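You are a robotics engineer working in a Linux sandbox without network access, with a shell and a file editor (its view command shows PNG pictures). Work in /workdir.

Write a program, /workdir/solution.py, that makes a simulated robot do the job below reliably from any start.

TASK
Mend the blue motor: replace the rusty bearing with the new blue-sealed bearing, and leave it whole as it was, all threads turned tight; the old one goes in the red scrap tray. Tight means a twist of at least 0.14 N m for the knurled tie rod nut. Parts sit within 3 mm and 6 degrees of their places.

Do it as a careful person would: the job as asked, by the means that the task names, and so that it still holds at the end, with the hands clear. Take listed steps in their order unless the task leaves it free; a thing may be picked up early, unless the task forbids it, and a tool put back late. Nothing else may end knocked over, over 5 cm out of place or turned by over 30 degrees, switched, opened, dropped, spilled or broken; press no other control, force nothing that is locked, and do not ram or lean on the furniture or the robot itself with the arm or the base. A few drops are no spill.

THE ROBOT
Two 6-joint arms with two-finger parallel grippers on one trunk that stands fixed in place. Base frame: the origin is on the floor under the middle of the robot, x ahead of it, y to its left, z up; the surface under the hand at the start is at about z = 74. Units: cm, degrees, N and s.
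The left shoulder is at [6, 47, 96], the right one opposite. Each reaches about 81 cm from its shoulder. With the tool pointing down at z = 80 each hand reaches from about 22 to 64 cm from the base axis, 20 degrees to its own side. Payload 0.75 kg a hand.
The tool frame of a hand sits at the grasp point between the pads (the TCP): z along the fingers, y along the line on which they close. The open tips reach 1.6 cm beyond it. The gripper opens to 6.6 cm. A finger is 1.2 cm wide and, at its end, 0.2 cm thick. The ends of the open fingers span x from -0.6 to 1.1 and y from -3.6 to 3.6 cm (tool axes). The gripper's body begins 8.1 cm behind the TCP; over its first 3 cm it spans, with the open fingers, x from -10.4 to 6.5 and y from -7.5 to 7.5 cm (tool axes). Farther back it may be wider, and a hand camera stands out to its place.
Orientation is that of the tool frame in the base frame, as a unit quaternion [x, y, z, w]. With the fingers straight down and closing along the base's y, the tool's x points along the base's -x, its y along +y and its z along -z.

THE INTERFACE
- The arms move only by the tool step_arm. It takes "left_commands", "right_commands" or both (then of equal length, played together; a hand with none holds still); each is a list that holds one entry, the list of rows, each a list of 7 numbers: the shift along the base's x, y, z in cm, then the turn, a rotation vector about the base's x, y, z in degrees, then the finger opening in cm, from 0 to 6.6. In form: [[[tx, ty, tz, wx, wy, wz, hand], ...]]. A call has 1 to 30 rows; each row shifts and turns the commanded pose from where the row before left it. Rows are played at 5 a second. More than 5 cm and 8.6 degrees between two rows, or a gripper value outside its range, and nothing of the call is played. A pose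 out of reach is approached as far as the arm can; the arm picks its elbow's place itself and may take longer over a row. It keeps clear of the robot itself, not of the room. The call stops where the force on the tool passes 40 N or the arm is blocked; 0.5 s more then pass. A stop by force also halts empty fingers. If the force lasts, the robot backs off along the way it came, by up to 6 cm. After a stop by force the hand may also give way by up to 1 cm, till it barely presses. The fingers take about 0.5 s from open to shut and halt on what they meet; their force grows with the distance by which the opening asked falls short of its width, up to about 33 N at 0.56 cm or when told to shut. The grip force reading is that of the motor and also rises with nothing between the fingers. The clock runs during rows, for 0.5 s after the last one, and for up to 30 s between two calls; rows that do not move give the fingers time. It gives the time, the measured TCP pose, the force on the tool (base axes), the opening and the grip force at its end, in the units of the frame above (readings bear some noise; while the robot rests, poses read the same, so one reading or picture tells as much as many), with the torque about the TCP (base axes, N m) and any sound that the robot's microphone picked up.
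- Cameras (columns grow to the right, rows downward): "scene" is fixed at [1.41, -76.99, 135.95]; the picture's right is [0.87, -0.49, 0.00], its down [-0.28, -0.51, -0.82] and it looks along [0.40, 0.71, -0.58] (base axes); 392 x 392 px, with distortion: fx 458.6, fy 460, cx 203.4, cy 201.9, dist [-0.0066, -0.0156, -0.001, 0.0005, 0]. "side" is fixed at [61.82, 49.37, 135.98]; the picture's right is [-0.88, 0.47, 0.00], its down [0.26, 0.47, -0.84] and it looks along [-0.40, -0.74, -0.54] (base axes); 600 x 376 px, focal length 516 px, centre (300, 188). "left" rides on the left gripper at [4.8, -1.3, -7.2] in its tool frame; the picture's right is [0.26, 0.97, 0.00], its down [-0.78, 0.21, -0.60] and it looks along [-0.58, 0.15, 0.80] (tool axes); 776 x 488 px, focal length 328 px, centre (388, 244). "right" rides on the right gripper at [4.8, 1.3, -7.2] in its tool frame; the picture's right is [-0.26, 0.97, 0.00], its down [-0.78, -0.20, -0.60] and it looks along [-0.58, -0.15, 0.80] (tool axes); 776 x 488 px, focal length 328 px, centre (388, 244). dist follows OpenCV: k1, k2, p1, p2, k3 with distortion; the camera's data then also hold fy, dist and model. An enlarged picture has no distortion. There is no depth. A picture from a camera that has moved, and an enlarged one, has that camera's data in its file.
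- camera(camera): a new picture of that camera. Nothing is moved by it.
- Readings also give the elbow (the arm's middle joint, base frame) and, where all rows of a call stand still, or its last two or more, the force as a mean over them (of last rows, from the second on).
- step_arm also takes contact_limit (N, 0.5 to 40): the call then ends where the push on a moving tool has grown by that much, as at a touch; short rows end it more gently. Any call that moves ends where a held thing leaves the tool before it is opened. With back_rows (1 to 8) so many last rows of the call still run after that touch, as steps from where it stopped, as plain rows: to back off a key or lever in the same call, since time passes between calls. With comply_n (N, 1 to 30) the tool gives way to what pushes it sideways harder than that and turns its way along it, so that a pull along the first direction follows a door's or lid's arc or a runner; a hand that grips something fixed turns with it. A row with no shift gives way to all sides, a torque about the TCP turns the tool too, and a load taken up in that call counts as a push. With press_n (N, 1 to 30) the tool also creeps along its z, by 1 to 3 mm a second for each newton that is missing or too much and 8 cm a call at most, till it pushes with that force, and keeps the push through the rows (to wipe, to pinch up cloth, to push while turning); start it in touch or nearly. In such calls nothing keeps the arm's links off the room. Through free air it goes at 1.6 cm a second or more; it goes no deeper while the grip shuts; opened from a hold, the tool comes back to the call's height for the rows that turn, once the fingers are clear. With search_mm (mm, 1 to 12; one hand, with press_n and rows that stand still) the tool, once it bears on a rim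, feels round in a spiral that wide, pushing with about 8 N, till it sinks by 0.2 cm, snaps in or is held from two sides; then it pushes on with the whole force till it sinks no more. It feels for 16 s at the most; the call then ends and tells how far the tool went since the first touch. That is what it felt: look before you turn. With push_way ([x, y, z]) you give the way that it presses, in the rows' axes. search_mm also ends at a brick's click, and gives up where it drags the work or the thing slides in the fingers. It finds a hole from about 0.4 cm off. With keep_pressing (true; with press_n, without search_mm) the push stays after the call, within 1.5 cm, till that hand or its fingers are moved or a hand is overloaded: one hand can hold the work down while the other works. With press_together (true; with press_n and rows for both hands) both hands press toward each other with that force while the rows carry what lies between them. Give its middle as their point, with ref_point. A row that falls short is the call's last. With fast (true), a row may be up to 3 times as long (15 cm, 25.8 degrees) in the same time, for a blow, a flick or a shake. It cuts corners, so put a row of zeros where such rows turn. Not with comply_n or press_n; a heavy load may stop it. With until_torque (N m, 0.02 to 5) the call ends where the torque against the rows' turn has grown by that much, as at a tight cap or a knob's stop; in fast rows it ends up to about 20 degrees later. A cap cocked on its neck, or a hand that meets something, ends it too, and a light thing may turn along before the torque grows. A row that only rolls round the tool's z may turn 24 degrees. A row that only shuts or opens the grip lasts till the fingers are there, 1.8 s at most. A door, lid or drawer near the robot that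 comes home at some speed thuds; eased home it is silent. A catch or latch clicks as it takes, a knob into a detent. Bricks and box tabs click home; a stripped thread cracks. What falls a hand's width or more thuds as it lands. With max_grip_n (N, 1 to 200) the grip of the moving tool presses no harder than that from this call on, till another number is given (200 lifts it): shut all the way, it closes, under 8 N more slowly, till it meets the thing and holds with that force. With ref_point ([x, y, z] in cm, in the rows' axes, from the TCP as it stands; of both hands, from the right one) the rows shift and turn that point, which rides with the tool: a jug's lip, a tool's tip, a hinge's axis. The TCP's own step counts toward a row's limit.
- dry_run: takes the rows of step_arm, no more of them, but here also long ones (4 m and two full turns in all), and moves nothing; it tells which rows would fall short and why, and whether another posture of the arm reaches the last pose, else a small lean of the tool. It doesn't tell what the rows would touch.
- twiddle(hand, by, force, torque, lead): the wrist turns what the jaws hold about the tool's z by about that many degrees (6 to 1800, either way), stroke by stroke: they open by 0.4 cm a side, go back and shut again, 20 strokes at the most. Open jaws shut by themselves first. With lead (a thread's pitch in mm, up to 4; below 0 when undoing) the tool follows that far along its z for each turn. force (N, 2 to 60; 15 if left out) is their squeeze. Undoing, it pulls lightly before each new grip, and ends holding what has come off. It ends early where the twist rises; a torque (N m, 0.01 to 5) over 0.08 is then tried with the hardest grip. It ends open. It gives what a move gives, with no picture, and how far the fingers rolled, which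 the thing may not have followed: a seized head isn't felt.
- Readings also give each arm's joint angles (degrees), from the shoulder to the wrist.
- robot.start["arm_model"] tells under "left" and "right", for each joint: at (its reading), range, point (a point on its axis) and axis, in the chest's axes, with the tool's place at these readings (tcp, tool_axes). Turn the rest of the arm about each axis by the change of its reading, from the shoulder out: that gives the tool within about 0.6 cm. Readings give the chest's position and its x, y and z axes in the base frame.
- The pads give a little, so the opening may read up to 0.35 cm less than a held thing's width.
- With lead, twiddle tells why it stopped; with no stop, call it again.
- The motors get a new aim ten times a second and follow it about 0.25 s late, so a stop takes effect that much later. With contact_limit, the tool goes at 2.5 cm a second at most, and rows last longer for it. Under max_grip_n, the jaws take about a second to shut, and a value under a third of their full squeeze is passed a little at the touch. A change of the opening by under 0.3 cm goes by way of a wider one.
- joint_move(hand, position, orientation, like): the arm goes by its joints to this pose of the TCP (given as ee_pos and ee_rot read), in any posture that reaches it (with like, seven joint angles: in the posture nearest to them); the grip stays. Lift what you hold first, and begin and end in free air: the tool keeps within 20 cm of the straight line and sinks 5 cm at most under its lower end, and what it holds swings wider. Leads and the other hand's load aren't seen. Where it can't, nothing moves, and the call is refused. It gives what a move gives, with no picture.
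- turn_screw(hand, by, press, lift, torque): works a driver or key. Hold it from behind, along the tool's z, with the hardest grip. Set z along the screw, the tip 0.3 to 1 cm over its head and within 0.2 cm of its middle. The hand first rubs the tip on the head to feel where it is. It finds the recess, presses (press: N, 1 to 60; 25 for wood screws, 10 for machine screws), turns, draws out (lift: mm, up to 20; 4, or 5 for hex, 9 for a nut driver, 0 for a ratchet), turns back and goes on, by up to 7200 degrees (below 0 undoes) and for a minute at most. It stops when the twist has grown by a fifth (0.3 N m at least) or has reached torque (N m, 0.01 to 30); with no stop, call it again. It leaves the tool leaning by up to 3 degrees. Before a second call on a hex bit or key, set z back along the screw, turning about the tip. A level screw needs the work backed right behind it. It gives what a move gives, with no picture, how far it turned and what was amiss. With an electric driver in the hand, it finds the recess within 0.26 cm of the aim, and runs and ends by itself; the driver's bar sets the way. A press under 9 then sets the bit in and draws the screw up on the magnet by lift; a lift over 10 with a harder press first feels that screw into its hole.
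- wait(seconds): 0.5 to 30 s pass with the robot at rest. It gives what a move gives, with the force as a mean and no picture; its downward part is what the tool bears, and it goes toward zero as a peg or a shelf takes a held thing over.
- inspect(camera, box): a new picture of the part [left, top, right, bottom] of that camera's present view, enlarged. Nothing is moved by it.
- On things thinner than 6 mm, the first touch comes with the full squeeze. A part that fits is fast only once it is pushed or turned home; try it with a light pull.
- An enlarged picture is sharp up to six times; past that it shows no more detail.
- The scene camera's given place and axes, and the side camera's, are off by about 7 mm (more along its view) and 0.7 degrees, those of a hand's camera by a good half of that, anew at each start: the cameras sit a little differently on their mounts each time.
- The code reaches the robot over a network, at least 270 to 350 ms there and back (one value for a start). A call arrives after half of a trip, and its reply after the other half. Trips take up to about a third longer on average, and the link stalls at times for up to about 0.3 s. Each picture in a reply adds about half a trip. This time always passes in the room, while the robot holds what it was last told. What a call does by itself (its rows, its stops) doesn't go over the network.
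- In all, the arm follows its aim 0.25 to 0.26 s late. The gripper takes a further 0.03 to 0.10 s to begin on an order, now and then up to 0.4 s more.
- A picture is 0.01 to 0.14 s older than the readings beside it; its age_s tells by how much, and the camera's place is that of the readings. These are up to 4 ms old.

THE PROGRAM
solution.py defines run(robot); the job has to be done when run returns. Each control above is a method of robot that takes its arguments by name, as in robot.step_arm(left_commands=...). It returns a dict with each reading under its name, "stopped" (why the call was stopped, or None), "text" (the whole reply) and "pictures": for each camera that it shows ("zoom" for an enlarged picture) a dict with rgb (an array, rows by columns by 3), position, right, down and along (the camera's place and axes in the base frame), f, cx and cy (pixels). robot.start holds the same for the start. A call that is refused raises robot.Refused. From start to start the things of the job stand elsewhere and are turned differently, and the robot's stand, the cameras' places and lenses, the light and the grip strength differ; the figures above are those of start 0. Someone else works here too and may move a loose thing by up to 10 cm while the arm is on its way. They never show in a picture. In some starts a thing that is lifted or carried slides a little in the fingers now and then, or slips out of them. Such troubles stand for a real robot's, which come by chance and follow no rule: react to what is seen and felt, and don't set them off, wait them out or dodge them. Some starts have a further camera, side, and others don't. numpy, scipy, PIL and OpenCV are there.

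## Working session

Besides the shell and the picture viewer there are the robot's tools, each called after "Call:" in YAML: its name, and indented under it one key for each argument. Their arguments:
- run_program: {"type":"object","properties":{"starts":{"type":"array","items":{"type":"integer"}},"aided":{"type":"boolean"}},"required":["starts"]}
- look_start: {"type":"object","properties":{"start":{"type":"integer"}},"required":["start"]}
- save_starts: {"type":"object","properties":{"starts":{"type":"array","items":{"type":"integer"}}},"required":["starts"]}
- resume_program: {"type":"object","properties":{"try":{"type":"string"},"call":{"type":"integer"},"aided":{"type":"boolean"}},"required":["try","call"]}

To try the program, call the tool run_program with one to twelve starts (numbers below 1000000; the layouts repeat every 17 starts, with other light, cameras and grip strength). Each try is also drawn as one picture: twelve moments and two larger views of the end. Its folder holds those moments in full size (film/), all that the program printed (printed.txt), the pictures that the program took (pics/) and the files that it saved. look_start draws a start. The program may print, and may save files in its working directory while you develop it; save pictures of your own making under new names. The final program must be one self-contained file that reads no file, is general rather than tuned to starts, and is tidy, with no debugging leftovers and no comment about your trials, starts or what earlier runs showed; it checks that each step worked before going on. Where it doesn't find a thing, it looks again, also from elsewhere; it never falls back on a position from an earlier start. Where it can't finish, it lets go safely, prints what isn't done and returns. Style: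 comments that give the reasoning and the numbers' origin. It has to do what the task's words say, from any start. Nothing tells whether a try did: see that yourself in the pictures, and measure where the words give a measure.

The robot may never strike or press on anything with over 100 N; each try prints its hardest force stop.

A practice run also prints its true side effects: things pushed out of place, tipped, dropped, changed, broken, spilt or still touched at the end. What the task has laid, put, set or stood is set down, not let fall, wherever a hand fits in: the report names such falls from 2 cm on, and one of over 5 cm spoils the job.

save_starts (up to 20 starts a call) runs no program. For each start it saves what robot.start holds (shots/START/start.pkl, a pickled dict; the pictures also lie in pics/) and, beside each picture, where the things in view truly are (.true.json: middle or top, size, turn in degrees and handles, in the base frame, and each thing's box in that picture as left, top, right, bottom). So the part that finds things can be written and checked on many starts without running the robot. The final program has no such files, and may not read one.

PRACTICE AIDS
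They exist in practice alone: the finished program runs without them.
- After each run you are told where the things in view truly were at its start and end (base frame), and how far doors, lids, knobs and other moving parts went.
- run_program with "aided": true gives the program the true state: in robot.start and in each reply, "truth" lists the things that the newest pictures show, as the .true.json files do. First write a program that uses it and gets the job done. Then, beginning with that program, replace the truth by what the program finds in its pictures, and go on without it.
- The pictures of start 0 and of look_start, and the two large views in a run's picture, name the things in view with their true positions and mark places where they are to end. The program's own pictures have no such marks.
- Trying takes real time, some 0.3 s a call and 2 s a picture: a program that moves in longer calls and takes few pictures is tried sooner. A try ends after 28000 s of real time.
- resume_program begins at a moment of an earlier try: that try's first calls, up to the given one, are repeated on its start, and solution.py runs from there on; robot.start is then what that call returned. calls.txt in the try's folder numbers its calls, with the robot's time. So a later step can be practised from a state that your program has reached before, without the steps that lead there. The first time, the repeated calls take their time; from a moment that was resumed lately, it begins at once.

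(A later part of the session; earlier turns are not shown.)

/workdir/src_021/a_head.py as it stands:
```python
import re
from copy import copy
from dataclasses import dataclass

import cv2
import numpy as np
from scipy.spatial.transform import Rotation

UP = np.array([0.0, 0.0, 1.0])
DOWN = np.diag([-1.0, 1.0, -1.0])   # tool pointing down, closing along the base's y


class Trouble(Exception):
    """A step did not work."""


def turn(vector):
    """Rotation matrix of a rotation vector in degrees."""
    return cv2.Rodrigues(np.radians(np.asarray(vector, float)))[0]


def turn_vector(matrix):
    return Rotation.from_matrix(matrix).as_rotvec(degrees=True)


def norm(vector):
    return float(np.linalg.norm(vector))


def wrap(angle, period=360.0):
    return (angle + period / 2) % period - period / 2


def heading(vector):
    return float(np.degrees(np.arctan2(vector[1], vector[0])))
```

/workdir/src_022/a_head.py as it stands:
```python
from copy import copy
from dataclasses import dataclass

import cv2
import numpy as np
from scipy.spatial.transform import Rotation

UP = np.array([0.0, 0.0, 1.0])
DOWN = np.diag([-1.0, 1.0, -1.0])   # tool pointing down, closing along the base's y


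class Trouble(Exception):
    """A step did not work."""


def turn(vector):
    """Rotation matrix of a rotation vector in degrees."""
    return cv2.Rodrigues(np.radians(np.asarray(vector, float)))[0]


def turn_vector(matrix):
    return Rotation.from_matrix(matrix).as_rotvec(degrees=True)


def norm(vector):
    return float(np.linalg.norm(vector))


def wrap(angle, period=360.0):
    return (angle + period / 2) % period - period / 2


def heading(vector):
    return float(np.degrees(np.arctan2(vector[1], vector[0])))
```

```bash
cd /workdir && sed -n 400,800p src/h_job.py
```

```text
                effort, hand, grasp = min((self.plan(hand, part) for hand in takers), key=lambda plan: plan[0])
            if effort == np.inf:
                self.make_room(part)
                continue
            if not self.approach(hand, part, grasp):
                continue
            if part.shape is NUT and part.seated() and not part.free:
                part.free = True
                self.unscrew(hand, part)
            else:
                part.free = False   # should a nut not come along, it is unscrewed at the next attempt
                self.close(hand, part, grasp)
            self.lift(hand)
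            if direct:
                return hand
            taker = min(hands, key=lambda hand: hand.distance(goal.place))
            self.set_down(hand, self.free_spot(hand, taker, goal, to_motor))
        raise Trouble(f"the {part.shape.name} could not be taken")

    def make_room(self, part):
        """No hand gets at a part: put the nearest larger one on the table somewhere else, or allow a tighter fit."""
        gaps = {each: norm(each.pose.place - part.pose.place) - each.shape.radius for each in self.bench.parts
                if each.pose and not each.on_motor and part.shape.radius < each.shape.radius < TRAY.radius}
        neighbour = min(gaps, key=gaps.get, default=None)
        if neighbour and gaps[neighbour] < 9.0:
            part.fallen = True
            hand = self.fetch(neighbour, self.hands)
            self.set_down(hand, self.free_spot(hand, hand))
        elif part.concession < 1.5:   # the gripper is drawn as a box, whose corners stand out by more than that
            part.concession += 0.5
        else:
            raise Trouble(f"no hand gets at the {part.shape.name}")

    def lift(self, hand):
        """Slowly draw the held part off the table, or along its axis off the motor."""
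        part = hand.part
        way = UP if part.shape is NUT or not part.on_motor else part.pose.rot[:, 2]
        tool = (part.pose @ hand.grasp).shifted(way * (part.shape.entry + 0.8 if part.on_motor else 1.5))
        hand.go(tool, pace=0.7)
        if hand.place[2] < tool.place[2] - 1.2:
            raise Trouble(f"the {part.shape.name} didn't come along")
        part.on_motor, part.fallen, part.free, part.concession = False, False, True, 0.0

    def sink(self, hand, tool, lowest, step):
        """Lower the tool in steps toward a height over this pose till something holds it up. Gives its height."""
        # The joints' friction reads as up to 4.5 N, so a touch shows mainly in that the soft arm stays behind its aim.
        height = hand.place[2] - tool.place[2]
        for aim in np.linspace(height, lowest, max(1, int(np.ceil((height - lowest) / step))) + 1)[1:]:
            hand.go(tool.shifted(UP * aim), pace=0.5)
            height = hand.place[2] - tool.place[2]
            if height > aim + 0.25 and hand.force[2] > 4.5 or height > aim + 0.7:
                break
        return height

    def release(self, hand, part, pose):
        """Open the fingers and draw them back till they are just clear of the part."""
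        hand.grip(part.opening())
        part.pose, hand.part = pose, None
        hand.go(hand.tool @ Pose(-UP * (part.shape.height - part.shape.tip + 1.2)), pace=1.2)

    def set_down(self, hand, goal):
        """Lower the held part till it stands, then let go. Its height is in doubt by up to 1.3 cm either way."""
        tool = goal @ hand.grasp
        self.travel(hand, tool.shifted(UP * 1.3), within=0.3)
        self.release(hand, hand.part, goal.shifted(UP * self.sink(hand, tool, -1.3, 0.35)))

    def measure_hold(self, hand):
        """See how the part sits in the fingers; it may have slid down or swung about the pads."""
        part, held = hand.part, hand.grasp.inverse()
        view = hand.view(part.hull(0.6, hand.tool @ held))
        pivot = Pose([part.shape.bite, 0.0, 1.1])
        guesses = (hand.tool @ pivot @ Pose([0.0, 0.0, slide], turn([0.0, swing, 0.0])) @ pivot.inverse() @ held
                   for swing in (0.0, 5.0, -5.0, 11.0, -11.0, 18.0, -18.0, 27.0, -27.0) for slide in (0.0, 0.4, 0.8))
        best = best_fit(fit_shape(view, part.shape, guess, 3.0, 10.0) for guess in guesses)
        if best.quality < SEEN:
            raise Trouble(f"the {part.shape.name} isn't seen in the fingers")
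        hand.grasp = best.inverse() @ hand.tool
        return best

    def remove(self, part):
        """Take a part off the motor, set it on the table and see that it lies there."""
        self.locate(part)
        if part.on_motor:
            hand = self.fetch(part, [part.hand])
            self.set_down(hand, self.free_spot(hand, hand))
            if not self.examine(hand, part, 1.5, 20.0):
                self.search(part)
                self.remove(part)

    def look_at_tray(self, hand):
        """Find the tray under the hand. False if it isn't where it was thought to be."""
        tray = self.bench.tray
        planned = tray.pose.place
        seen = spot([hand.view()], TRAY, grid(planned, [14.0, 14.0, 0.0], 0.4))   # it may have been moved by 10 cm
        if seen.quality > 0.35:   # partly in view: enough to go and look from there
            tray.pose = seen
        return seen.quality > 0.5 and norm(seen.place - planned) < 3.0

    def scrap(self, part):
        """Set a part down in the middle of the tray, and see that it lies within its walls."""
        tray = self.bench.tray
        self.locate(tray)
        hand = self.fetch(part, self.hands, tray.pose.shifted(UP * TRAY_FLOOR))
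        for _ in range(4):
            effort, goal = self.best_turn(hand, tray.pose.shifted(UP * TRAY_FLOOR), False)
            if effort == np.inf:
                raise Trouble("this hand doesn't get at the scrap tray")
            lookout = goal @ hand.grasp @ Pose([-2.0, 0.0, -12.0])
            self.travel(hand, lookout)
            if self.look_at_tray(hand):
                break
        else:
            tray.last, tray.pose = tray.pose, None
            raise Trouble("the scrap tray isn't where it was")
        self.set_down(hand, self.best_turn(hand, tray.pose.shifted(UP * TRAY_FLOOR), False)[1])
        self.examine(hand, part, 1.0)
        hand.go(lookout)
        self.look_at_tray(hand)
        if np.any(np.abs(tray.pose.inverse().at(part.pose.place)[:2]) > [6.0, 5.0]):
            raise Trouble("it doesn't lie in the tray")

    def insert(self, hand):
        """Lower the held part onto its seat, feeling round for the way in where it stands on something."""
        part, shape = hand.part, hand.part.shape
        goal = self.best_turn(hand, part.seat, True)[1]
        rest = NUT_REST if shape is NUT else 0.0
        self.travel(hand, (goal @ hand.grasp).shifted(UP * (shape.entry + 1.0)))
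        if not part.hand:   # this hand hasn't measured the seat, and the other hand's figures are up to 1 cm off
            goal = self.bearing_seat(hand, goal)
            if not goal:
                raise Trouble("the open motor isn't seen")
            part.seat = goal
        for shift, spin in pecks(shape):
            self.measure_hold(hand)
            tool = goal.shifted(shift).spun(spin) @ hand.grasp
            if 180.0 - tool.tilt() > MOST_LEAN_AT_MOTOR + 5.0:
                raise Trouble("it has swung too far in the fingers")
            hand.go(tool.shifted(UP * min(hand.place[2] - tool.place[2], shape.entry + 1.0)), within=0.4 * shape.play)
            clicks = hand.clicks
            height = self.sink(hand, tool, rest - 0.3, 0.3 if shape is NUT else 0.45)
            for push in (8.0, 16.0, 24.0):   # a catch needs a few N; the fingers slide at about 18
                if shape.clicks and height < 1.0 and hand.clicks == clicks:
                    hand.go(tool.shifted(-0.1 * UP), push=-push * UP, rest=2)
            # The part may have slid up in the fingers, so its own height decides, not the tool's.
            pose = self.measure_hold(hand)
            if pose.place[2] - goal.place[2] < rest + 0.3 and pose.tilt() < 5.0:
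                return pose
            hand.go(hand.tool.shifted(UP * 1.2), pace=0.6)
        raise Trouble(f"the {shape.name} doesn't go on")

    def fit(self, part):
        """Put a part on the motor, and see that it sits there within the task's 3 mm and 6 degrees."""
        hand = part.hand
        part.started = part.started and self.approach(hand, part, self.plan(hand, part)[2])
        if not part.started:
            hand = self.fetch(part, [part.hand] if part.hand else self.hands, part.seat, True)
            part.pose, part.on_motor = self.insert(hand), True
        if part.shape is NUT:
            self.screw_on(hand, part)
        self.release(hand, part, part.pose)
        if not self.examine(hand, part, 0.8, 8.0):
            raise Trouble(f"the {part.shape.name} isn't seen on the motor")
        # A part that is down on its seat is centred by it, so the height tells; the sideways reading is rougher.
        miss = part.seat.inverse() @ part.pose
        if norm(miss.place[:2]) > 0.6 or abs(miss.place[2]) > 0.3:
            raise Trouble(f"the {part.shape.name} is {norm(miss.place):.2f} cm off its seat")
        if part.shape.period and abs(wrap(heading(miss.rot[:, 0]), part.shape.period)) > 5.0:
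            raise Trouble(f"the {part.shape.name} is turned on its seat")

    # ---- nuts

    def stroke(self, hand, nut, way, angle, **options):
        """Open, roll back, centre the fingers on the nut, shut, and turn it anticlockwise (way 1) or clockwise."""
        # The rolled tool's axis wanders by some millimetres, so the fingers are centred anew for each stroke.
        # The count errs toward tight: a stroke that is cut short counts when tightening, not when undoing.
        hand.part, roll = None, -way * STROKE / 2
        hand.grip(nut.opening() - 0.1, 2, roll - hand.roll(hand.tool))
        nut.pose = nut.seat.shifted(UP * np.clip(NUT_PITCH * nut.undone / 360.0, 0.0, NUT_REST))
        hand.go(Pose(nut.pose.place) @ NUT.grasp(hand.azimuth(nut.pose.place) + roll, 0.0), within=0.15)
        nut.undone += min(0.0, way * angle)
        hand.grip(0.0, 4, way * angle, **options)
        if not hand.holds(nut):
            raise Trouble("the fingers lost the nut")
        nut.undone += max(0.0, way * angle)

    def unscrew(self, hand, nut):
        """Turn the nut off the whole thread and keep hold of it."""
        self.stroke(hand, nut, 1, STROKE)
        while nut.undone < THREAD + 100.0:
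            self.stroke(hand, nut, 1, STROKE)
        hand.part, hand.grasp = nut, Pose(nut.pose.place).inverse() @ hand.tool
        nut.pose = Pose(nut.pose.place)

    def screw_on(self, hand, nut):
        """Long strokes while the seat is sure to be far, then short steps till the twist is there.

        A long stroke on a seated nut would make the fingers walk off it. The twist counts only when it comes in a
        fresh grip, after a first rise, since a nut that is gripped off centre can make the reading rise as well.
        """
        if not nut.started:
            nut.undone, nut.started, nut.free = THREAD, True, False
        while nut.undone > STROKE + 100.0:   # lightly gripped, and at first pressed down so that the thread takes
            self.stroke(hand, nut, -1, STROKE, push=-6.0 * UP * (nut.undone > THREAD - 2 * STROKE), squeeze=12.0)
        seated = False
        for _ in range(9):
            self.stroke(hand, nut, -1, 0.0)
            for _ in range(11):   # the wrist's travel in one grip
                hand.spin(-14.0 if seated else -23.9)
                nut.undone = max(0.0, nut.undone - 23.9)
                if hand.torque[2] > TIGHT - 0.02:
                    break
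            if seated and hand.torque[2] >= TIGHT + WRIST_FRICTION and hand.holds(nut):
                return
            seated = hand.torque[2] > TIGHT - 0.02
        nut.started = False
        raise Trouble("the nut doesn't get tight")

    # ---- parts that have fallen over

    def locate(self, part):
        """See to it that a part's place is known, and that it can be taken from above."""
        for _ in range(10):
            part.pinched = False
            if not part.pose:
                self.search(part)
            if part.pose.tilt() < (ASKEW if part.shape is NUT else UPSET):
                return
            self.upend(part)
        raise Trouble(f"the {part.shape.name} can't be stood up")

    @staticmethod
    def bites(part, yaw, lean):
        """Where, in its own frame, the pads can take a fallen part: across its top, or the cowl by wall or knob."""
        if part.shape is not COWL:
            return [UP * (part.shape.height - 0.5)]
        if abs(lean) > 180.0 - UPSET:
            return [leaning(yaw, 0.0) @ [0.0, side * 6.0, -1.6] for side in (-1, 1)]
        return [COWL.grasp(yaw, lean).at(PAD)] * bool(abs(lean) < UPSET)

    def tipping_grasps(self, part):
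        """Ways to tip a nut, a bearing or the cowl up by leaning the hand the other way.

        That turns it by some 90 degrees at the most. So it is put upright if it can be, else on its side, else on
        its head. Let go within about 25 degrees of upright, a nut stands up, and a bearing lies down from 72.
        """
        axis, settling = part.pose.rot[:, 2], 50.0 if part.shape in BEARINGS else 13.0
        frame = Pose(part.pose.place, turn(UP * heading(axis)) @ turn([0.0, part.pose.tilt(), 0.0]))
        for lean in np.arange(-180.0, 180.0, 3.0):
            for stage, (tilt, leeway) in enumerate(((0.0, settling), (80.0, 32.0), (180.0, 0.0))):
                wanted = lean - np.copysign(tilt, lean)
                put_lean = np.clip(wanted, *LEAN_RANGE)
                if abs(wanted - put_lean) <= leeway:
                    break
            for yaw in YAWS:
                rot = frame.rot @ leaning(yaw, lean)
                if rot[2, 2] < -0.62 and abs(rot[2, 1]) < 0.55:   # from above, with both fingers about as high
                    drawback = 20.0 * (stage + abs(rot[2, 1])) + abs(wanted - put_lean) / 3.0 + abs(put_lean) / 30.0
                    drawback += 2.0 * part.shape.radius * (rot[2, 0] > 0)   # from above, the camera sees half of it
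                    for bite in self.bites(part, yaw, lean):
                        yield Upending(drawback, frame.at(bite), rot, rot, leaning(0.0, put_lean), stage == 0,
                                       part.shape is COWL and abs(lean) > UPSET)
        if part.shape is NUT and abs(axis[2]) < 0.5:   # with no room beside it, take it by its ends into the open
            for rot in (leaning(heading(axis) + side, lean) for side in (-90.0, 90.0) for lean in range(-48, 49, 6)):
                yield Upending(26.0, NUT.middle(part.pose), rot, rot, DOWN, False)

    @staticmethod
    def rolling_grasps(part):
        """Ways to turn the fan or the shield over by pinching its edge and rolling the wrist.

        The gripper's body keeps the tool 30 degrees or more off the level. The disc rests on its narrow hub, so it
        tips into line with the pads as they shut. It is put down on its far edge, and settles from there.
        """
        radius, _, thickness = part.shape.body[0]
        for yaw, side, skew in product(YAWS, (-1, 1), range(-40, 41, 5)):
            frame = part.pose.spun(yaw)
            rot, aligned = (frame.rot @ turn([side * lean, 0.0, 0.0]) @ DOWN for lean in (90.0 + skew, 90.0))
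            if rot[2, 2] < -0.5:
                bite = frame.at([0.0, -side * (radius - 0.9), thickness / 2])
                yield Upending(abs(skew) / 3.0, bite, rot, aligned, turn([side * 62.0, 0.0, 0.0]) @ DOWN, True, True)

    def upend(self, part):
        """Take a part that has fallen over, and put it down upright, or nearer to that."""
        shape, floor, plans = part.shape, part.shape.lowest(part.pose), []
        for way in self.rolling_grasps(part) if shape in (FAN, SHIELD) else self.tipping_grasps(part):
            tool, part.pinched = Pose(way.bite - way.rot @ PAD, way.rot), way.pinch
            tool = tool.shifted(UP * max(0.0, floor + 0.2 - tool.at(finger_points(part.opening() - 0.6))[:, 2].min()))
            plans += [(way.drawback + self.effort(hand, part, tool, False) + (180.0 - tool.tilt()) / 30.0,
                       hand, part.pose.inverse() @ tool, way) for hand in self.hands]
        effort, hand, grasp, way = min(plans + [(np.inf, None, None, None)], key=lambda plan: plan[0])
        if effort == np.inf:
            return self.make_room(part)
        # How it will lie on the table, in a frame under its middle; the grasp is restated for that frame.
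        lie = Pose(np.zeros(3), way.put @ way.aligned.T @ part.pose.rot)
        lie = lie.shifted(-np.r_[shape.middle(lie)[:2], shape.lowest(lie)])
        part.pinched = way.pinch
        if not self.approach(hand, part, grasp):
            return
        self.close(hand, part, grasp)
        self.lift(hand)
        hand.grasp = Pose(lie.at(grasp.at(PAD)) - way.put @ PAD, way.put)
        next_grasps = [] if way.stands else [shape.grasp(heading(-lie.rot[:, 2]), LEAN_RANGE[1])]
        self.set_down(hand, self.free_spot(hand, hand, next_grasps=next_grasps))
        part.pose, part.fallen = part.pose @ (Pose(np.zeros(3)) if way.stands else lie), True
        if not self.examine(hand, part, shape.stray()):
            self.search(part)

    # ---- the job

    def let_go(self, hand):
        """After a mishap: set down what the hand still holds, or open it, and get clear."""
        part = hand.part
        if part and not hand.holds(part):   # it has slipped out, so it is to be sought under the hand
            part.last, part.pose = Pose(hand.place, part.pose.rot), None
        elif part and norm(hand.place - (part.pose @ hand.grasp).place) > 1.0:
            self.set_down(hand, self.free_spot(hand, hand))   # one that hasn't come off its place is left there
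            part.on_motor, part.fallen = False, True
        hand.part = None
        hand.grip(hand.opening or min(6.6, hand.width + 1.2))
        hand.go(hand.tool.shifted(UP * max(0.0, 99.0 - hand.place[2])), pace=1.5)   # 6 cm over the whole motor

    def persist(self, step, part):
        """Do a step, and begin it anew where something goes wrong."""
        name = f"{step.__name__} the {part.shape.name}"
        for attempt in range(6):
            try:
                for hand in self.hands:
                    if attempt and not hand.resting:
                        self.let_go(hand)
                step(part)
                self.to_do.remove(name)
                return
            except (Trouble, self.robot.Refused) as trouble:
                print(f"Trying to {name}: {trouble}")
        raise Trouble(f"can't {name}")

    def look_at_shield(self, hand, shield):
        """Measure the shield, whose turn tells where the nuts are. It also levels the hand, which a nut can't."""
        for _ in range(3):
            self.travel(self.use(hand), shield.pose @ self.plan(hand, shield)[2] @ Pose([0.0, 0.0, -8.0]), 6.6)
            if self.examine(hand, shield, 2.5):
                return
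        raise Trouble("the end shield isn't seen")

    def work(self):
        """The whole repair."""
        bench = self.bench
        cowl = self.survey()
        cowl.hand = self.worker
        self.persist(self.remove, cowl)
        bench.motor = Pose(cowl.seat.place - UP * COWL_FOOT)
        fan = self.add(FAN, bench.motor.shifted(UP * FAN_FOOT))
        fan.hand = self.worker
        self.persist(self.remove, fan)
        shield = self.add(SHIELD, bench.motor.shifted(UP * SHIELD_FOOT))
        self.look_at_shield(self.worker, shield)
        nuts = [self.add(NUT, shield.pose @ Pose([x, 0.0, NUT_FOOT])) for x in (-ROD_RADIUS, ROD_RADIUS)]
        nuts.sort(key=lambda nut: self.worker.distance(nut.pose.place))
        for nut in nuts:
            nut.hand = self.nearest_hand(nut.pose.place)
            if nut.hand is not self.worker:
                self.look_at_shield(nut.hand, shield)
            self.persist(self.remove, nut)
        shield.hand = self.worker
        self.persist(self.remove, shield)
        old = self.add(OLD_BEARING, shield.seat.shifted(UP * BEARING_FOOT))
        try:
            self.persist(self.scrap, old)
        except Trouble:
            if old.pose and old.on_motor:   # otherwise it is out of the way, and the motor can still be made whole
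                raise
            self.withdraw()
        bench.new.seat = shield.seat.shifted(UP * BEARING_FOOT)
        for part in (bench.new, shield, *reversed(nuts), fan, cowl):
            self.persist(self.fit, part)

    def withdraw(self):
        """Leave both hands empty and clear of the work."""
        for hand in self.hands * 3:   # up to three attempts for each
            try:
                if not hand.resting:
                    self.let_go(hand)
                    self.rest(hand)
            except (Trouble, self.robot.Refused) as trouble:
                print(f"Trying to withdraw the {hand.side} hand: {trouble}")


def run(robot):
    job = Job(robot)
    try:
        job.work()
    except Exception as trouble:   # whatever went wrong, the hands are still to let go safely
        print(f"Giving up: {trouble}")
    job.withdraw()
    print(f"Not done: {', '.join(job.to_do)}." if job.to_do else "The motor is mended.")
```

```bash
cd /workdir && cat src/e_shapes.py; cat dev/rim1.py
```

```text
# ==================== The things of the job

@dataclass(eq=False)
class Shape:
    """What a kind of thing looks like and how it is held. Heights count from its foot."""

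    name: str
    radius: float
    height: float
    tone: tuple                  # weights of the colours' logarithms that make it stand out by 1 or more
    outline: tuple               # pairs of points, just inside and just outside
    spins: tuple = (0.0,)        # turns at which the outline is tried
    rim: np.ndarray = None       # the edges that are fitted first
    details: np.ndarray = None   # the other round edges
    marks: np.ndarray = None     # the edges that show its turn
    period: float = 0.0          # the marks repeat after so many degrees
    solids: tuple = ()           # what hides edges
    grain: float = 0.012         # how rough its edges are
    body: tuple = ()             # cylinders (radius, foot, top) that give its edges whichever way round it lies
    holes: tuple = ()            # rings (radius, height) in their ends
    width: float = 0.0           # the opening read when it is held
    tip: float = 0.0             # height of the fingertips over its foot when it is held
    bite: float = 0.33           # the tool's x on its axis: the middle of the pads
    entry: float = 0.0           # height over its seat at which its foot meets the motor
    play: float = 0.2            # how far off its seat's axis it may come and still enter
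    clicks: bool = False         # it snaps onto its seat
    levels: float = 0.0          # doubt of the tilt that a fit gives; 0 where it is too small to level by

    def middle(self, pose):
        return pose.at(UP * self.height / 2)

    def rise(self, tilt):
        """How much higher its middle lies at this tilt than when it stands on an end."""
        return UP * (self.radius - self.height / 2) * (UPSET < tilt < 180.0 - UPSET)

    def stray(self):
        """How far a fallen part may lie from where it was put, or from where its outline was spotted."""
        return max(2.0, 0.7 * self.radius)

    def lowest(self, pose):
        return min(pose.at(circle(radius, end, 24))[:, 2].min() for radius, *ends in self.body for end in ends)

    def grasp(self, yaw, lean):
        """The tool in the part's frame. It leans only about the closing line, so the pads lie flat."""
        # The pads bite 1.1 cm beyond the TCP; the tips end at 1.6 cm, between x = -0.11 and 0.84.
        rot = leaning(yaw, lean)
        bite = rot @ [self.bite, 0.0, 1.1]
        lowest = min(rot[2] @ [x, 0.0, 1.6] for x in (-0.11, 0.84))
        return Pose([-bite[0], -bite[1], self.tip - lowest], rot)


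# Quality of a fit. Half of the edges are enough for a part where it is expected; clutter can give that much
# too, so a part that was lost has to do better.
SEEN, SURE = 0.5, 0.63
UPSET = 55.0   # tilted further than this, a part has fallen over, and no hand takes it from above as usual


def round_outline(*rings, count=16):
    """Pairs of points on rings, each ring given as (radius on the thing, radius off it, height)."""
    return tuple(np.vstack([circle(ring_[k], ring_[2], count) for ring_ in rings]) for k in (0, 1))


def straight_outline(corners, margin, count):
    """Pairs of points along the sides between these corners, which run anticlockwise round a flat face."""
    corners, pairs = np.array(corners, float), []
    normal = np.cross(corners[1] - corners[0], corners[2] - corners[1])
    for start, end in zip(corners, corners[1:]):
        out = np.cross(end - start, normal)
        points = start + np.linspace(0.15, 0.85, count)[:, None] * (end - start)
        pairs.append([points - margin * out / norm(out), points + margin * out / norm(out)])
    return tuple(np.concatenate(pairs, axis=1))


# Blue, with a grille of rings and twelve bars. Too wide for the gripper, so it is held by the knob in its middle.
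COWL = Shape(
    "cowl", 6.15, 7.8, (-1.7, 0.0, 1.7), round_outline((5.5, 6.7, 6.4)),
    rim=ring(6.0, 6.46, -BLUE, FAR),
    details=np.vstack([ring(4.96, 6.24, BLUE, NEAR)]
                      + [ring(radius - 0.116, 6.5, BLUE, NEAR, 36) for radius in (2.32, 3.015, 3.71, 4.405)]
                      + [ring(radius + 0.116, 6.5, -BLUE, FAR, 36) for radius in (2.32, 3.015, 3.71, 4.405)]),
    marks=spokes(2.67, 4.06, 0.26, 6.5, -BLUE, range(0, 360, 30), 3), period=30.0, solids=((1.65, 6.3, 7.8),),
    body=((6.1, 0.0, 6.35), (1.65, 6.35, 7.7)), holes=((5.9, 0.0), (5.05, 6.46)),
    width=3.28, tip=6.65, entry=6.0, clicks=True, levels=0.4)
# Cream, with eight blades. It is held by its hub, above the blades.
FAN = Shape(
    "fan", 4.8, 2.7, (3.0, 3.0, -6.0), round_outline((4.2, 5.4, 0.3)),
    rim=np.vstack([ring(4.77, 0.33, -YELLOW, FAR), ring(4.77, 0.12, -YELLOW, NEAR)]),
    details=np.vstack([ring(1.185, 2.65, ANY, FAR, 24), ring(1.2, 2.65, -BRIGHT, NEAR, 24)]),
    marks=spokes(2.3, 4.4, 0.19, 1.4, -BRIGHT, range(0, 360, 45)), period=45.0, solids=((1.15, 0.0, 2.6),),
    body=((4.77, 0.1, 0.3), (1.2, 0.3, 2.65)), holes=((0.52, 0.1),),
    width=2.23, tip=1.55, entry=2.1, clicks=True, levels=0.5)
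# Brass: a knurled head on a narrower hub. Its axis is kept near the tool's, about which the wrist rolls.
NUT = Shape(
    "nut", 1.1, 2.05, (-2.5, 5.0, -2.5), round_outline((0.7, 1.5, 1.9), count=12),
    rim=np.vstack([ring(1.075, 1.96, -YELLOW, FAR, 71), ring(1.075, 0.96, -YELLOW, NEAR, 71)]),
    details=np.vstack([ring(0.317, 2.0, ANY, BOTH, 36), ring(1.045, 2.0, ANY, NEAR, 71)]), grain=0.025,
    body=((0.63, 0.0, 1.0), (1.07, 1.0, 2.0)), holes=((0.317, 0.0), (0.317, 2.0)),
    width=2.07, tip=0.75, bite=0.1, entry=1.35, play=0.12)
# Light metal, with six ribs and a hole for each tie rod. It is held by the boss over the bearing.
SHIELD = Shape(
    "end shield", 5.6, 2.0, (2.0, 2.0, 2.0), round_outline((5.2, 6.0, 0.55), (1.3, 0.4, 1.9)),
    rim=np.vstack([ring(5.62, 0.58, ANY, FAR), ring(5.62, 0.0, ANY, NEAR)]),
    details=np.vstack([ring(2.088, 1.93, ANY, FAR), ring(2.0, 1.93, ANY, NEAR), ring(0.767, 1.93, BRIGHT, NEAR, 24)]),
    marks=np.vstack([spokes(2.5, 4.8, 0.345, 0.65, BRIGHT, (50, 90, 130, 230, 270, 310))]
                    + [ring(0.333, 0.58, BRIGHT, count=12, middle=(x, 0.0)) for x in (-4.5, 4.5)]),
    period=180.0, solids=((1.95, 0.0, 1.85),),
    body=((5.62, 0.0, 0.58), (2.05, 0.58, 1.93)), holes=((1.62, 0.0),),
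    width=4.12, tip=0.85, entry=5.0, levels=0.4)
# The bearings are told apart by their seals: rust red against blue. They are held by the outer ring.
OLD_BEARING = Shape(
    "rusty bearing", 1.6, 1.0, (3.0, -3.0, 0.0), round_outline((1.15, 2.1, 0.9), (1.15, 0.2, 0.9), count=12),
    rim=np.vstack([ring(1.6, 0.93, ANY, FAR), ring(1.6, 0.0, ANY, NEAR)]),
    details=np.vstack([ring(1.4, 0.9, BRIGHT), ring(0.837, 0.9, -BRIGHT), ring(0.603, 0.9, ANY, NEAR)]),
    body=((1.6, 0.0, 1.0),), width=3.04, tip=0.2, entry=4.6, levels=1.0)
NEW_BEARING = Shape(
    "new bearing", 1.6, 1.0, (-1.25, -1.25, 2.5), round_outline((1.1, 1.8, 0.9), (1.1, 0.4, 0.9), count=12),
    rim=np.vstack([ring(1.372, 0.88, -BLUE), ring(0.85, 0.88, BLUE)]),
    details=np.vstack([ring(1.6, 0.93, ANY, FAR), ring(1.6, 0.0, ANY, NEAR), ring(0.6, 0.88, ANY, NEAR)]),
    body=((1.6, 0.0, 1.0),), width=3.04, tip=0.2, entry=4.6, levels=0.8)
BEARINGS = (OLD_BEARING, NEW_BEARING)
# The ring of copper windings in the open motor; its frame is that of the bearing on the shaft.
STATOR = Shape(
    "open motor", 4.5, 0.1, (3.0, -3.0, 0.0), round_outline((3.5, 4.8, -0.6), (3.0, 1.85, -0.8)),
    rim=ring(4.23, -0.5, BRIGHT, count=72), details=ring(2.17, -0.7, -BRIGHT), solids=((0.55, -0.4, 4.2),))
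# These three are only found by their outlines: the red tray of 12 by 10 cm, the whole motor, and the face of the
# leaflet that stands aslant behind it, which the hands must keep off.
TRAY = Shape(
    "scrap tray", 7.8, 3.0, (1.3, -1.3, 0.0),
    straight_outline([(6, 5, 3), (-6, 5, 3), (-6, -5, 3), (6, -5, 3), (6, 5, 3)], 0.9, 4), tuple(range(0, 180, 12)))
MOTOR = Shape("motor", 9.5, 17.4, (-1.7, 0.0, 1.7),
              round_outline((4.5, 8.0, 16.0), (4.5, 8.0, 11.0), (4.5, 8.5, 5.0), count=12))
LEAFLET = Shape(
    "leaflet", 23.0, 26.5, (3.2, 1.5, -2.2),
    straight_outline([(5.5, 21, 26.5), (-9.4, 21, 0), (-9.4, -21, 0), (5.5, -21, 26.5)], 1.8, 8),
    tuple(range(-36, 37, 4)))


def spot(views, shape, places):
    """The place and turn at which a shape's outline stands out most."""
    best = Pose(places[0], quality=0.0)
    for spin in shape.spins:
        rot = turn(UP * spin)
        score = scan(views, shape.tone, shape.outline[0] @ rot.T, shape.outline[1] @ rot.T, places)
        if score.max() > best.quality:
            best = Pose(places[np.argmax(score)], rot, float(score.max()))
    return best


def on_rim(bearing):
    """A bearing that stands on its rim, for spotting: points up through its middle against a ring round them."""
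    return replace(bearing, outline=(np.linspace(0.3 * UP, 2.9 * UP, 12), circle(2.6, 1.6, 12)))


def scan_step(shape):
    """A third of the width of a shape's outline: with places this close, one of them has the edge within it."""
    return norm(shape.outline[0][0] - shape.outline[1][0]) / 3


def fit_shape(view, shape, guess, tilt_doubt, spin_doubt, solids=()):
    """A part's pose from a rough one: first by its rim, then by all its edges."""
    solids = shape.solids + tuple(solids)
    yaw_doubt = 12.0 if guess.tilt() > UPSET else 0.1   # round edges show the yaw only of a part on its side
    rough = fit_edges(view, shape.rim, solids, guess, tilt_doubt, yaw_doubt, 1.5 * scan_step(shape), 2 * shape.grain)
    edges = np.vstack([shape.rim, shape.details])
    pose = fit_edges(view, edges, solids, Pose(rough.place, guess.rot if tilt_doubt < 1 else rough.rot),
                     tilt_doubt, yaw_doubt, 0.25, shape.grain)
    reach = min(spin_doubt, shape.period / 2)
    # No round for a part without marks; two where the turn is sought widely, as the first also betters the place.
    for _ in range(int(np.ceil(reach / 50.0))):
        pose = best_spin(view, shape.marks, solids, pose, np.arange(-reach, reach, 1.0))
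        pose = fit_edges(view, np.vstack([edges, shape.marks]), solids, pose, tilt_doubt, 3.0, 0.15, shape.grain)
    return pose


def best_fit(poses):
    """The best of these fits; they are made in turn till one is clearly right."""
    best = Pose(np.zeros(3), quality=-1.0)
    for pose in poses:
        best = max(best, pose, key=lambda each: each.quality)
        if best.quality > SURE:
            break
    return best


NUT_TILTS = (0.0, 66.0, 90.0, 180.0)        # a nut rests on its hub, on both rims, on its knurl or on its head
LEANING_TILTS = (0.0, 15.0, 32.0, 50.0)     # a part that leans on something; a fit bridges these gaps
UPSET_TILTS = (90.0, 125.0, 160.0, 180.0)   # a wide part on its side, leaning, on knob and rim, or on its knob


def by_body(shape, tilt):
    """Whether a part at this tilt is fitted by its bare body. A bearing shows a face either way round."""
    return shape is NUT or tilt > UPSET and shape not in BEARINGS


def body_edges(view, shape, pose):
    """The edges that this picture shows of a part that lies any way round, and which of them form its outline."""
    eye, edges = pose.inverse().at(view.place), []
    for radius, foot, top in shape.body:
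        for height, way in ((foot, -1.0), (top, 1.0)):
            if not any(wider > radius and height in ends for wider, *ends in shape.body):   # an inner corner is faint
                edges.append(ring(radius, height, count=int(48 * radius / shape.radius)))
                edges[-1][:, 8] = way * (way * (eye[2] - height) < 0)   # where the end faces away, so does outward
        for side in (-1, 1) if top - foot > 0.5 else ():   # the two lines along which the view grazes the cylinder
            out = turn(UP * (heading(eye) + side * np.degrees(np.arccos(min(1.0, radius / norm(eye[:2]))))))[:, 0]
            count = max(2, int(9 * (top - foot) / shape.radius))
            edges.append(line(radius * out + UP * (foot + 0.1), radius * out + UP * (top - 0.1), out, count=count))
    edges = np.vstack(edges + [ring(*hole, count=20) for hole in shape.holes])
    edges = edges[~hidden(edges[:, :3], eye, [(radius - 0.04, foot, top) for radius, foot, top in shape.body])]
    # Just beside the outline, the line of sight passes the part. Only there is the change of colour known.
    outline = ~hidden(2 * (edges[:, :3] + 0.05 * edges[:, 6:9]) - eye, eye, shape.body)
    edges[outline, 9:12] = shape.rim[0, 9:12]
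    return edges, outline


def body_outline(view, shape, pose):
    """Pairs of points either side of the outline."""
    edges, outline = body_edges(view, shape, pose)
    middle = UP * shape.height / 2
    points = edges[outline][::4, :3] - middle
    return [middle + points * (1.0 + side * 1.1 * scan_step(shape) / shape.radius) for side in (-1, 1)]


def fit_tilted(view, shape, pose, tilt_doubt):
    """A part's pose from a rough one, where it need not be upright."""
    if not by_body(shape, pose.tilt()):
        return fit_shape(view, shape, fit_shape(view, shape, pose, tilt_doubt, 0.0), tilt_doubt / 2, 180.0)
    # The outline comes first: from afar, the edges within it would be taken for one another.
    for reach in np.geomspace(max(0.4, shape.radius / 5), 0.25, 3):
        edges, outline = body_edges(view, shape, pose)
        pose = fit_edges(view, edges[outline], (), pose, tilt_doubt, 12.0, reach, 0.025)
    grain = max(0.025, shape.radius / 150)   # cylinders are only a rough model of the larger parts
    return fit_edges(view, body_edges(view, shape, pose)[0], (), pose, tilt_doubt, 12.0, 0.15, grain)


def fit_fallen(view, shape, middles, tilts, tilt_doubt):
    """The pose of a part that may have fallen over; stood up, its middle would be near one of these places."""
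    guesses = []
    for tilt in tilts:
        tries = []
        for way in np.arange(0.0, 360.0, 20.0) if tilt % 180 else [0.0]:
            rot = turn(turn(UP * way) @ [0.0, tilt, 0.0])
            feet = middles + shape.rise(tilt) - rot[:, 2] * shape.height / 2
            rough = Pose(feet.mean(axis=0), rot)
            inner, outer = body_outline(view, shape, rough) if by_body(shape, tilt) else shape.outline
            score = scan([view], shape.tone, inner @ rot.T, outer @ rot.T, feet)
            tries.append(Pose(feet[np.argmax(score)], rot, score.max()))
        guesses += sorted(tries, key=lambda pose: -pose.quality)[:5]
    fits = [fit_tilted(view, shape, guess, tilt_doubt) for guess in guesses]
    # A wrong tilt can fit well at a wrong depth, so a middle off the expected heights counts against it.
    best = max(fits, key=lambda fit: fit.quality
               - 0.2 * np.abs(middles + shape.rise(fit.tilt()) - shape.middle(fit))[:, 2].min())
    # On its head, a nut shows all the edges of an upright one and fits about as well as that. An upright one lacks
    # the hub's edges, a third of them. So between these two, the one on its head is given a lead.
    on_end = [fit for fit in fits if abs(fit.rot[2, 2]) > 0.95]
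    if shape is NUT and best in on_end:
        return max(on_end, key=lambda fit: fit.quality + 0.1 * (fit.tilt() > 90.0))
    return best
# dev only: stands a bearing on its rim somewhere, then lets the program find it and lay it down
_rng=[None]
def _r():
    if _rng[0] is None:_rng[0]=np.random.default_rng(int(abs(_S[1].hands[0].camera.place[0])*1e5))
    return _rng[0]
def _pp(self,step,part):
    self.to_do.append(f"{step.__name__} the {part.shape.name}");self.persist(step,part)
def _stand(self,part):
    b=self.bench
    for _ in range(4):
        self.locate(part);shape=part.shape
        plans=[(self.effort(h,part,part.pose@shape.grasp(y,-42.),False),h,shape.grasp(y,-42.)) for h in self.hands for y in YAWS]
        e,hand,grasp=min(plans,key=lambda p:p[0])
        if e==np.inf:
            hand=self.fetch(part,self.hands);self.set_down(hand,self.free_spot(hand,hand));self.examine(hand,part,1.5);continue
        if self.approach(hand,part,grasp):break
    self.close(hand,part,grasp);self.lift(hand)
    for _ in range(400):
        p=b.motor.place+[_r().uniform(-14,12),_r().uniform(-28,28),0]
        if not b.bare(p,3.5) or b.gap(p[None]+UP*.3,b.bodies([part]))<.2 or norm(p-b.motor.place)<11 or p[0]<24:continue
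        rot=leaning(_r().uniform(0,360),47.)
        held=hand.grasp.inverse();tool=Pose(p+UP*1.6-rot@held.at(UP*.5),rot)
        if self.effort(hand,part,tool,False)<8:break
    self.travel(hand,tool.shifted(UP*1.3),within=.3);self.sink(hand,tool,-1.,.25)
    hand.grip(3.3,3);hand.grip(4.3,3);hand.part=None;hand.go(hand.tool@Pose(-UP*4),pace=1.)
    part.last,part.pose=Pose(p+[_r().uniform(-6,6),_r().uniform(-6,6),0]),None
    self.look_out(hand,p);hand.view()
    t=_truth(_S[0],part);_log('>>> STOOD',part.shape.name,t and (t['centre'],t['tilt']))
def _lay(self):
    def lay(part):
        hand=self.fetch(part,self.hands);self.set_down(hand,self.free_spot(hand,hand));self.examine(hand,part,1.5)
    return lay
def _trials(self,part,until):
    for k in range(4):
        try:_stand(self,part)
        except Trouble as t:
            _log('>>> setup',t)
            for h in self.hands:
                if not h.resting:self.let_go(h)
        _pp(self,_lay(self),part);_log('>>> RECOVERED',part.shape.name,_tr(_S[0],part))
        if _S[0].clock>until:break
_work0=Job.work
class _Done(Exception):pass
def _work(self):
    if 'old' not in _MODE:
        self.survey();return _trials(self,self.bench.new,500)
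    def scrap(part):
        _lay(self)(part);_trials(self,part,900);raise _Done('done')
    self.scrap=scrap;_work0(self)
Job.work=_work
```

```bash
cd /workdir && cat dev/r2.py && sed -n 1,60p src/a_head.py && cat dev/ed.py
```

```text
exec(open('/workdir/dev/r1.py').read().split("if __name__")[0])
SH={'new bearing':NEW_BEARING,'rusty bearing':OLD_BEARING}
def axis(t):
    a=np.radians(t['yaw']+90);return np.array([np.cos(a),np.sin(a),0])
rows=[]
for d in DATA:
    v=vis(d)
    if not v:continue
    shape=SH[d['name']];c=np.array(d['t']['centre']);ray=(v.place-c)/norm(v.place-c)
    M=grid(np.r_[c[:2],74.5]+[.7,-.7,0],[2,2,.5],scan_step(shape))
    a=fit_fallen(v,shape,M,(0.,90.),3.);b=fit_fallen(v,shape,M,LEANING_TILTS,10.)
    face=np.degrees(np.arcsin(abs(a.rot[:,2]@ray)))
    rows.append((face,'%d:%d d%.0f face%.0f | q%.2f t%.0f err%s ax%.0f y%.0f | q%.2f t%.0f'%(d['s'],d['i'],norm(v.place-c),face,a.quality,a.tilt(),(shape.middle(a)-c).round(1),heading(a.rot[:,2]),d['t']['yaw'],b.quality,b.tilt())))
for r in sorted(rows)[::2]:print(r[1])
"""Mend the blue motor: replace its rusty bearing with the new one.

The cowl, the fan, the two knurled nuts and the end shield come off and are set on the table. The rusty bearing is
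set down in the scrap tray; the new one and the other parts go on in reverse order, and the nuts are tightened.

The arms' readings are off by millimetres and degrees, which is more than the parts' play. So each part is measured
with the camera of the hand that takes it, by fitting a model of its edges to an enlarged picture, and that same
hand brings it back to where it found it: the errors at taking and at putting back then cancel.

Every step is checked by the fingers' opening, by a picture or by the twist. A step that fails is begun anew, with
a search for the part if it has fallen or been moved.

Units are cm, degrees, N and N m, in the base frame. The parts' sizes are measured from enlarged pictures of them;
the robot's figures come from its description unless a comment names another source.
"""
from copy import copy
from dataclasses import dataclass, replace
from itertools import product

import cv2
import numpy as np
from scipy.spatial.transform import Rotation

UP = np.array([0.0, 0.0, 1.0])
DOWN = np.diag([-1.0, 1.0, -1.0])   # tool pointing down, closing along the base's y


class Trouble(Exception):
    """A step did not work."""


def turn(vector):
    """Rotation matrix of a rotation vector in degrees."""
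    return cv2.Rodrigues(np.radians(np.asarray(vector, float)))[0]


def turn_vector(matrix):
    return Rotation.from_matrix(matrix).as_rotvec(degrees=True)


def norm(vector):
    return float(np.linalg.norm(vector))


def wrap(angle, period=360.0):
    """The angle nearest to zero that differs from this one by whole periods."""
    return (angle + period / 2) % period - period / 2


def leaning(yaw, lean):
    """The tool pointing down, then leant about its closing line (camera side down) and turned about the vertical."""
    return turn(UP * yaw) @ turn([0.0, -lean, 0.0]) @ DOWN


def heading(vector):
    """The angle of a vector's first two components, anticlockwise from x."""
    return float(np.degrees(np.arctan2(vector[1], vector[0])))
class Ed:
    def __init__(s,p):s.p='/workdir/'+p;s.s=open(s.p).read()
    def rep(s,a,b,n=1):
        assert s.s.count(a)>=1 and (n!=1 or s.s.count(a)==1),(a,s.s.count(a))
        s.s=s.s.replace(a,b)
    def between(s,a,b,new):
        i=s.s.index(a);j=s.s.index(b,i) if b else len(s.s);s.s=s.s[:i]+new+s.s[j:]
    def __enter__(s):return s
    def __exit__(s,t,*a):
        if t is None:open(s.p,'w').write(s.s)
```

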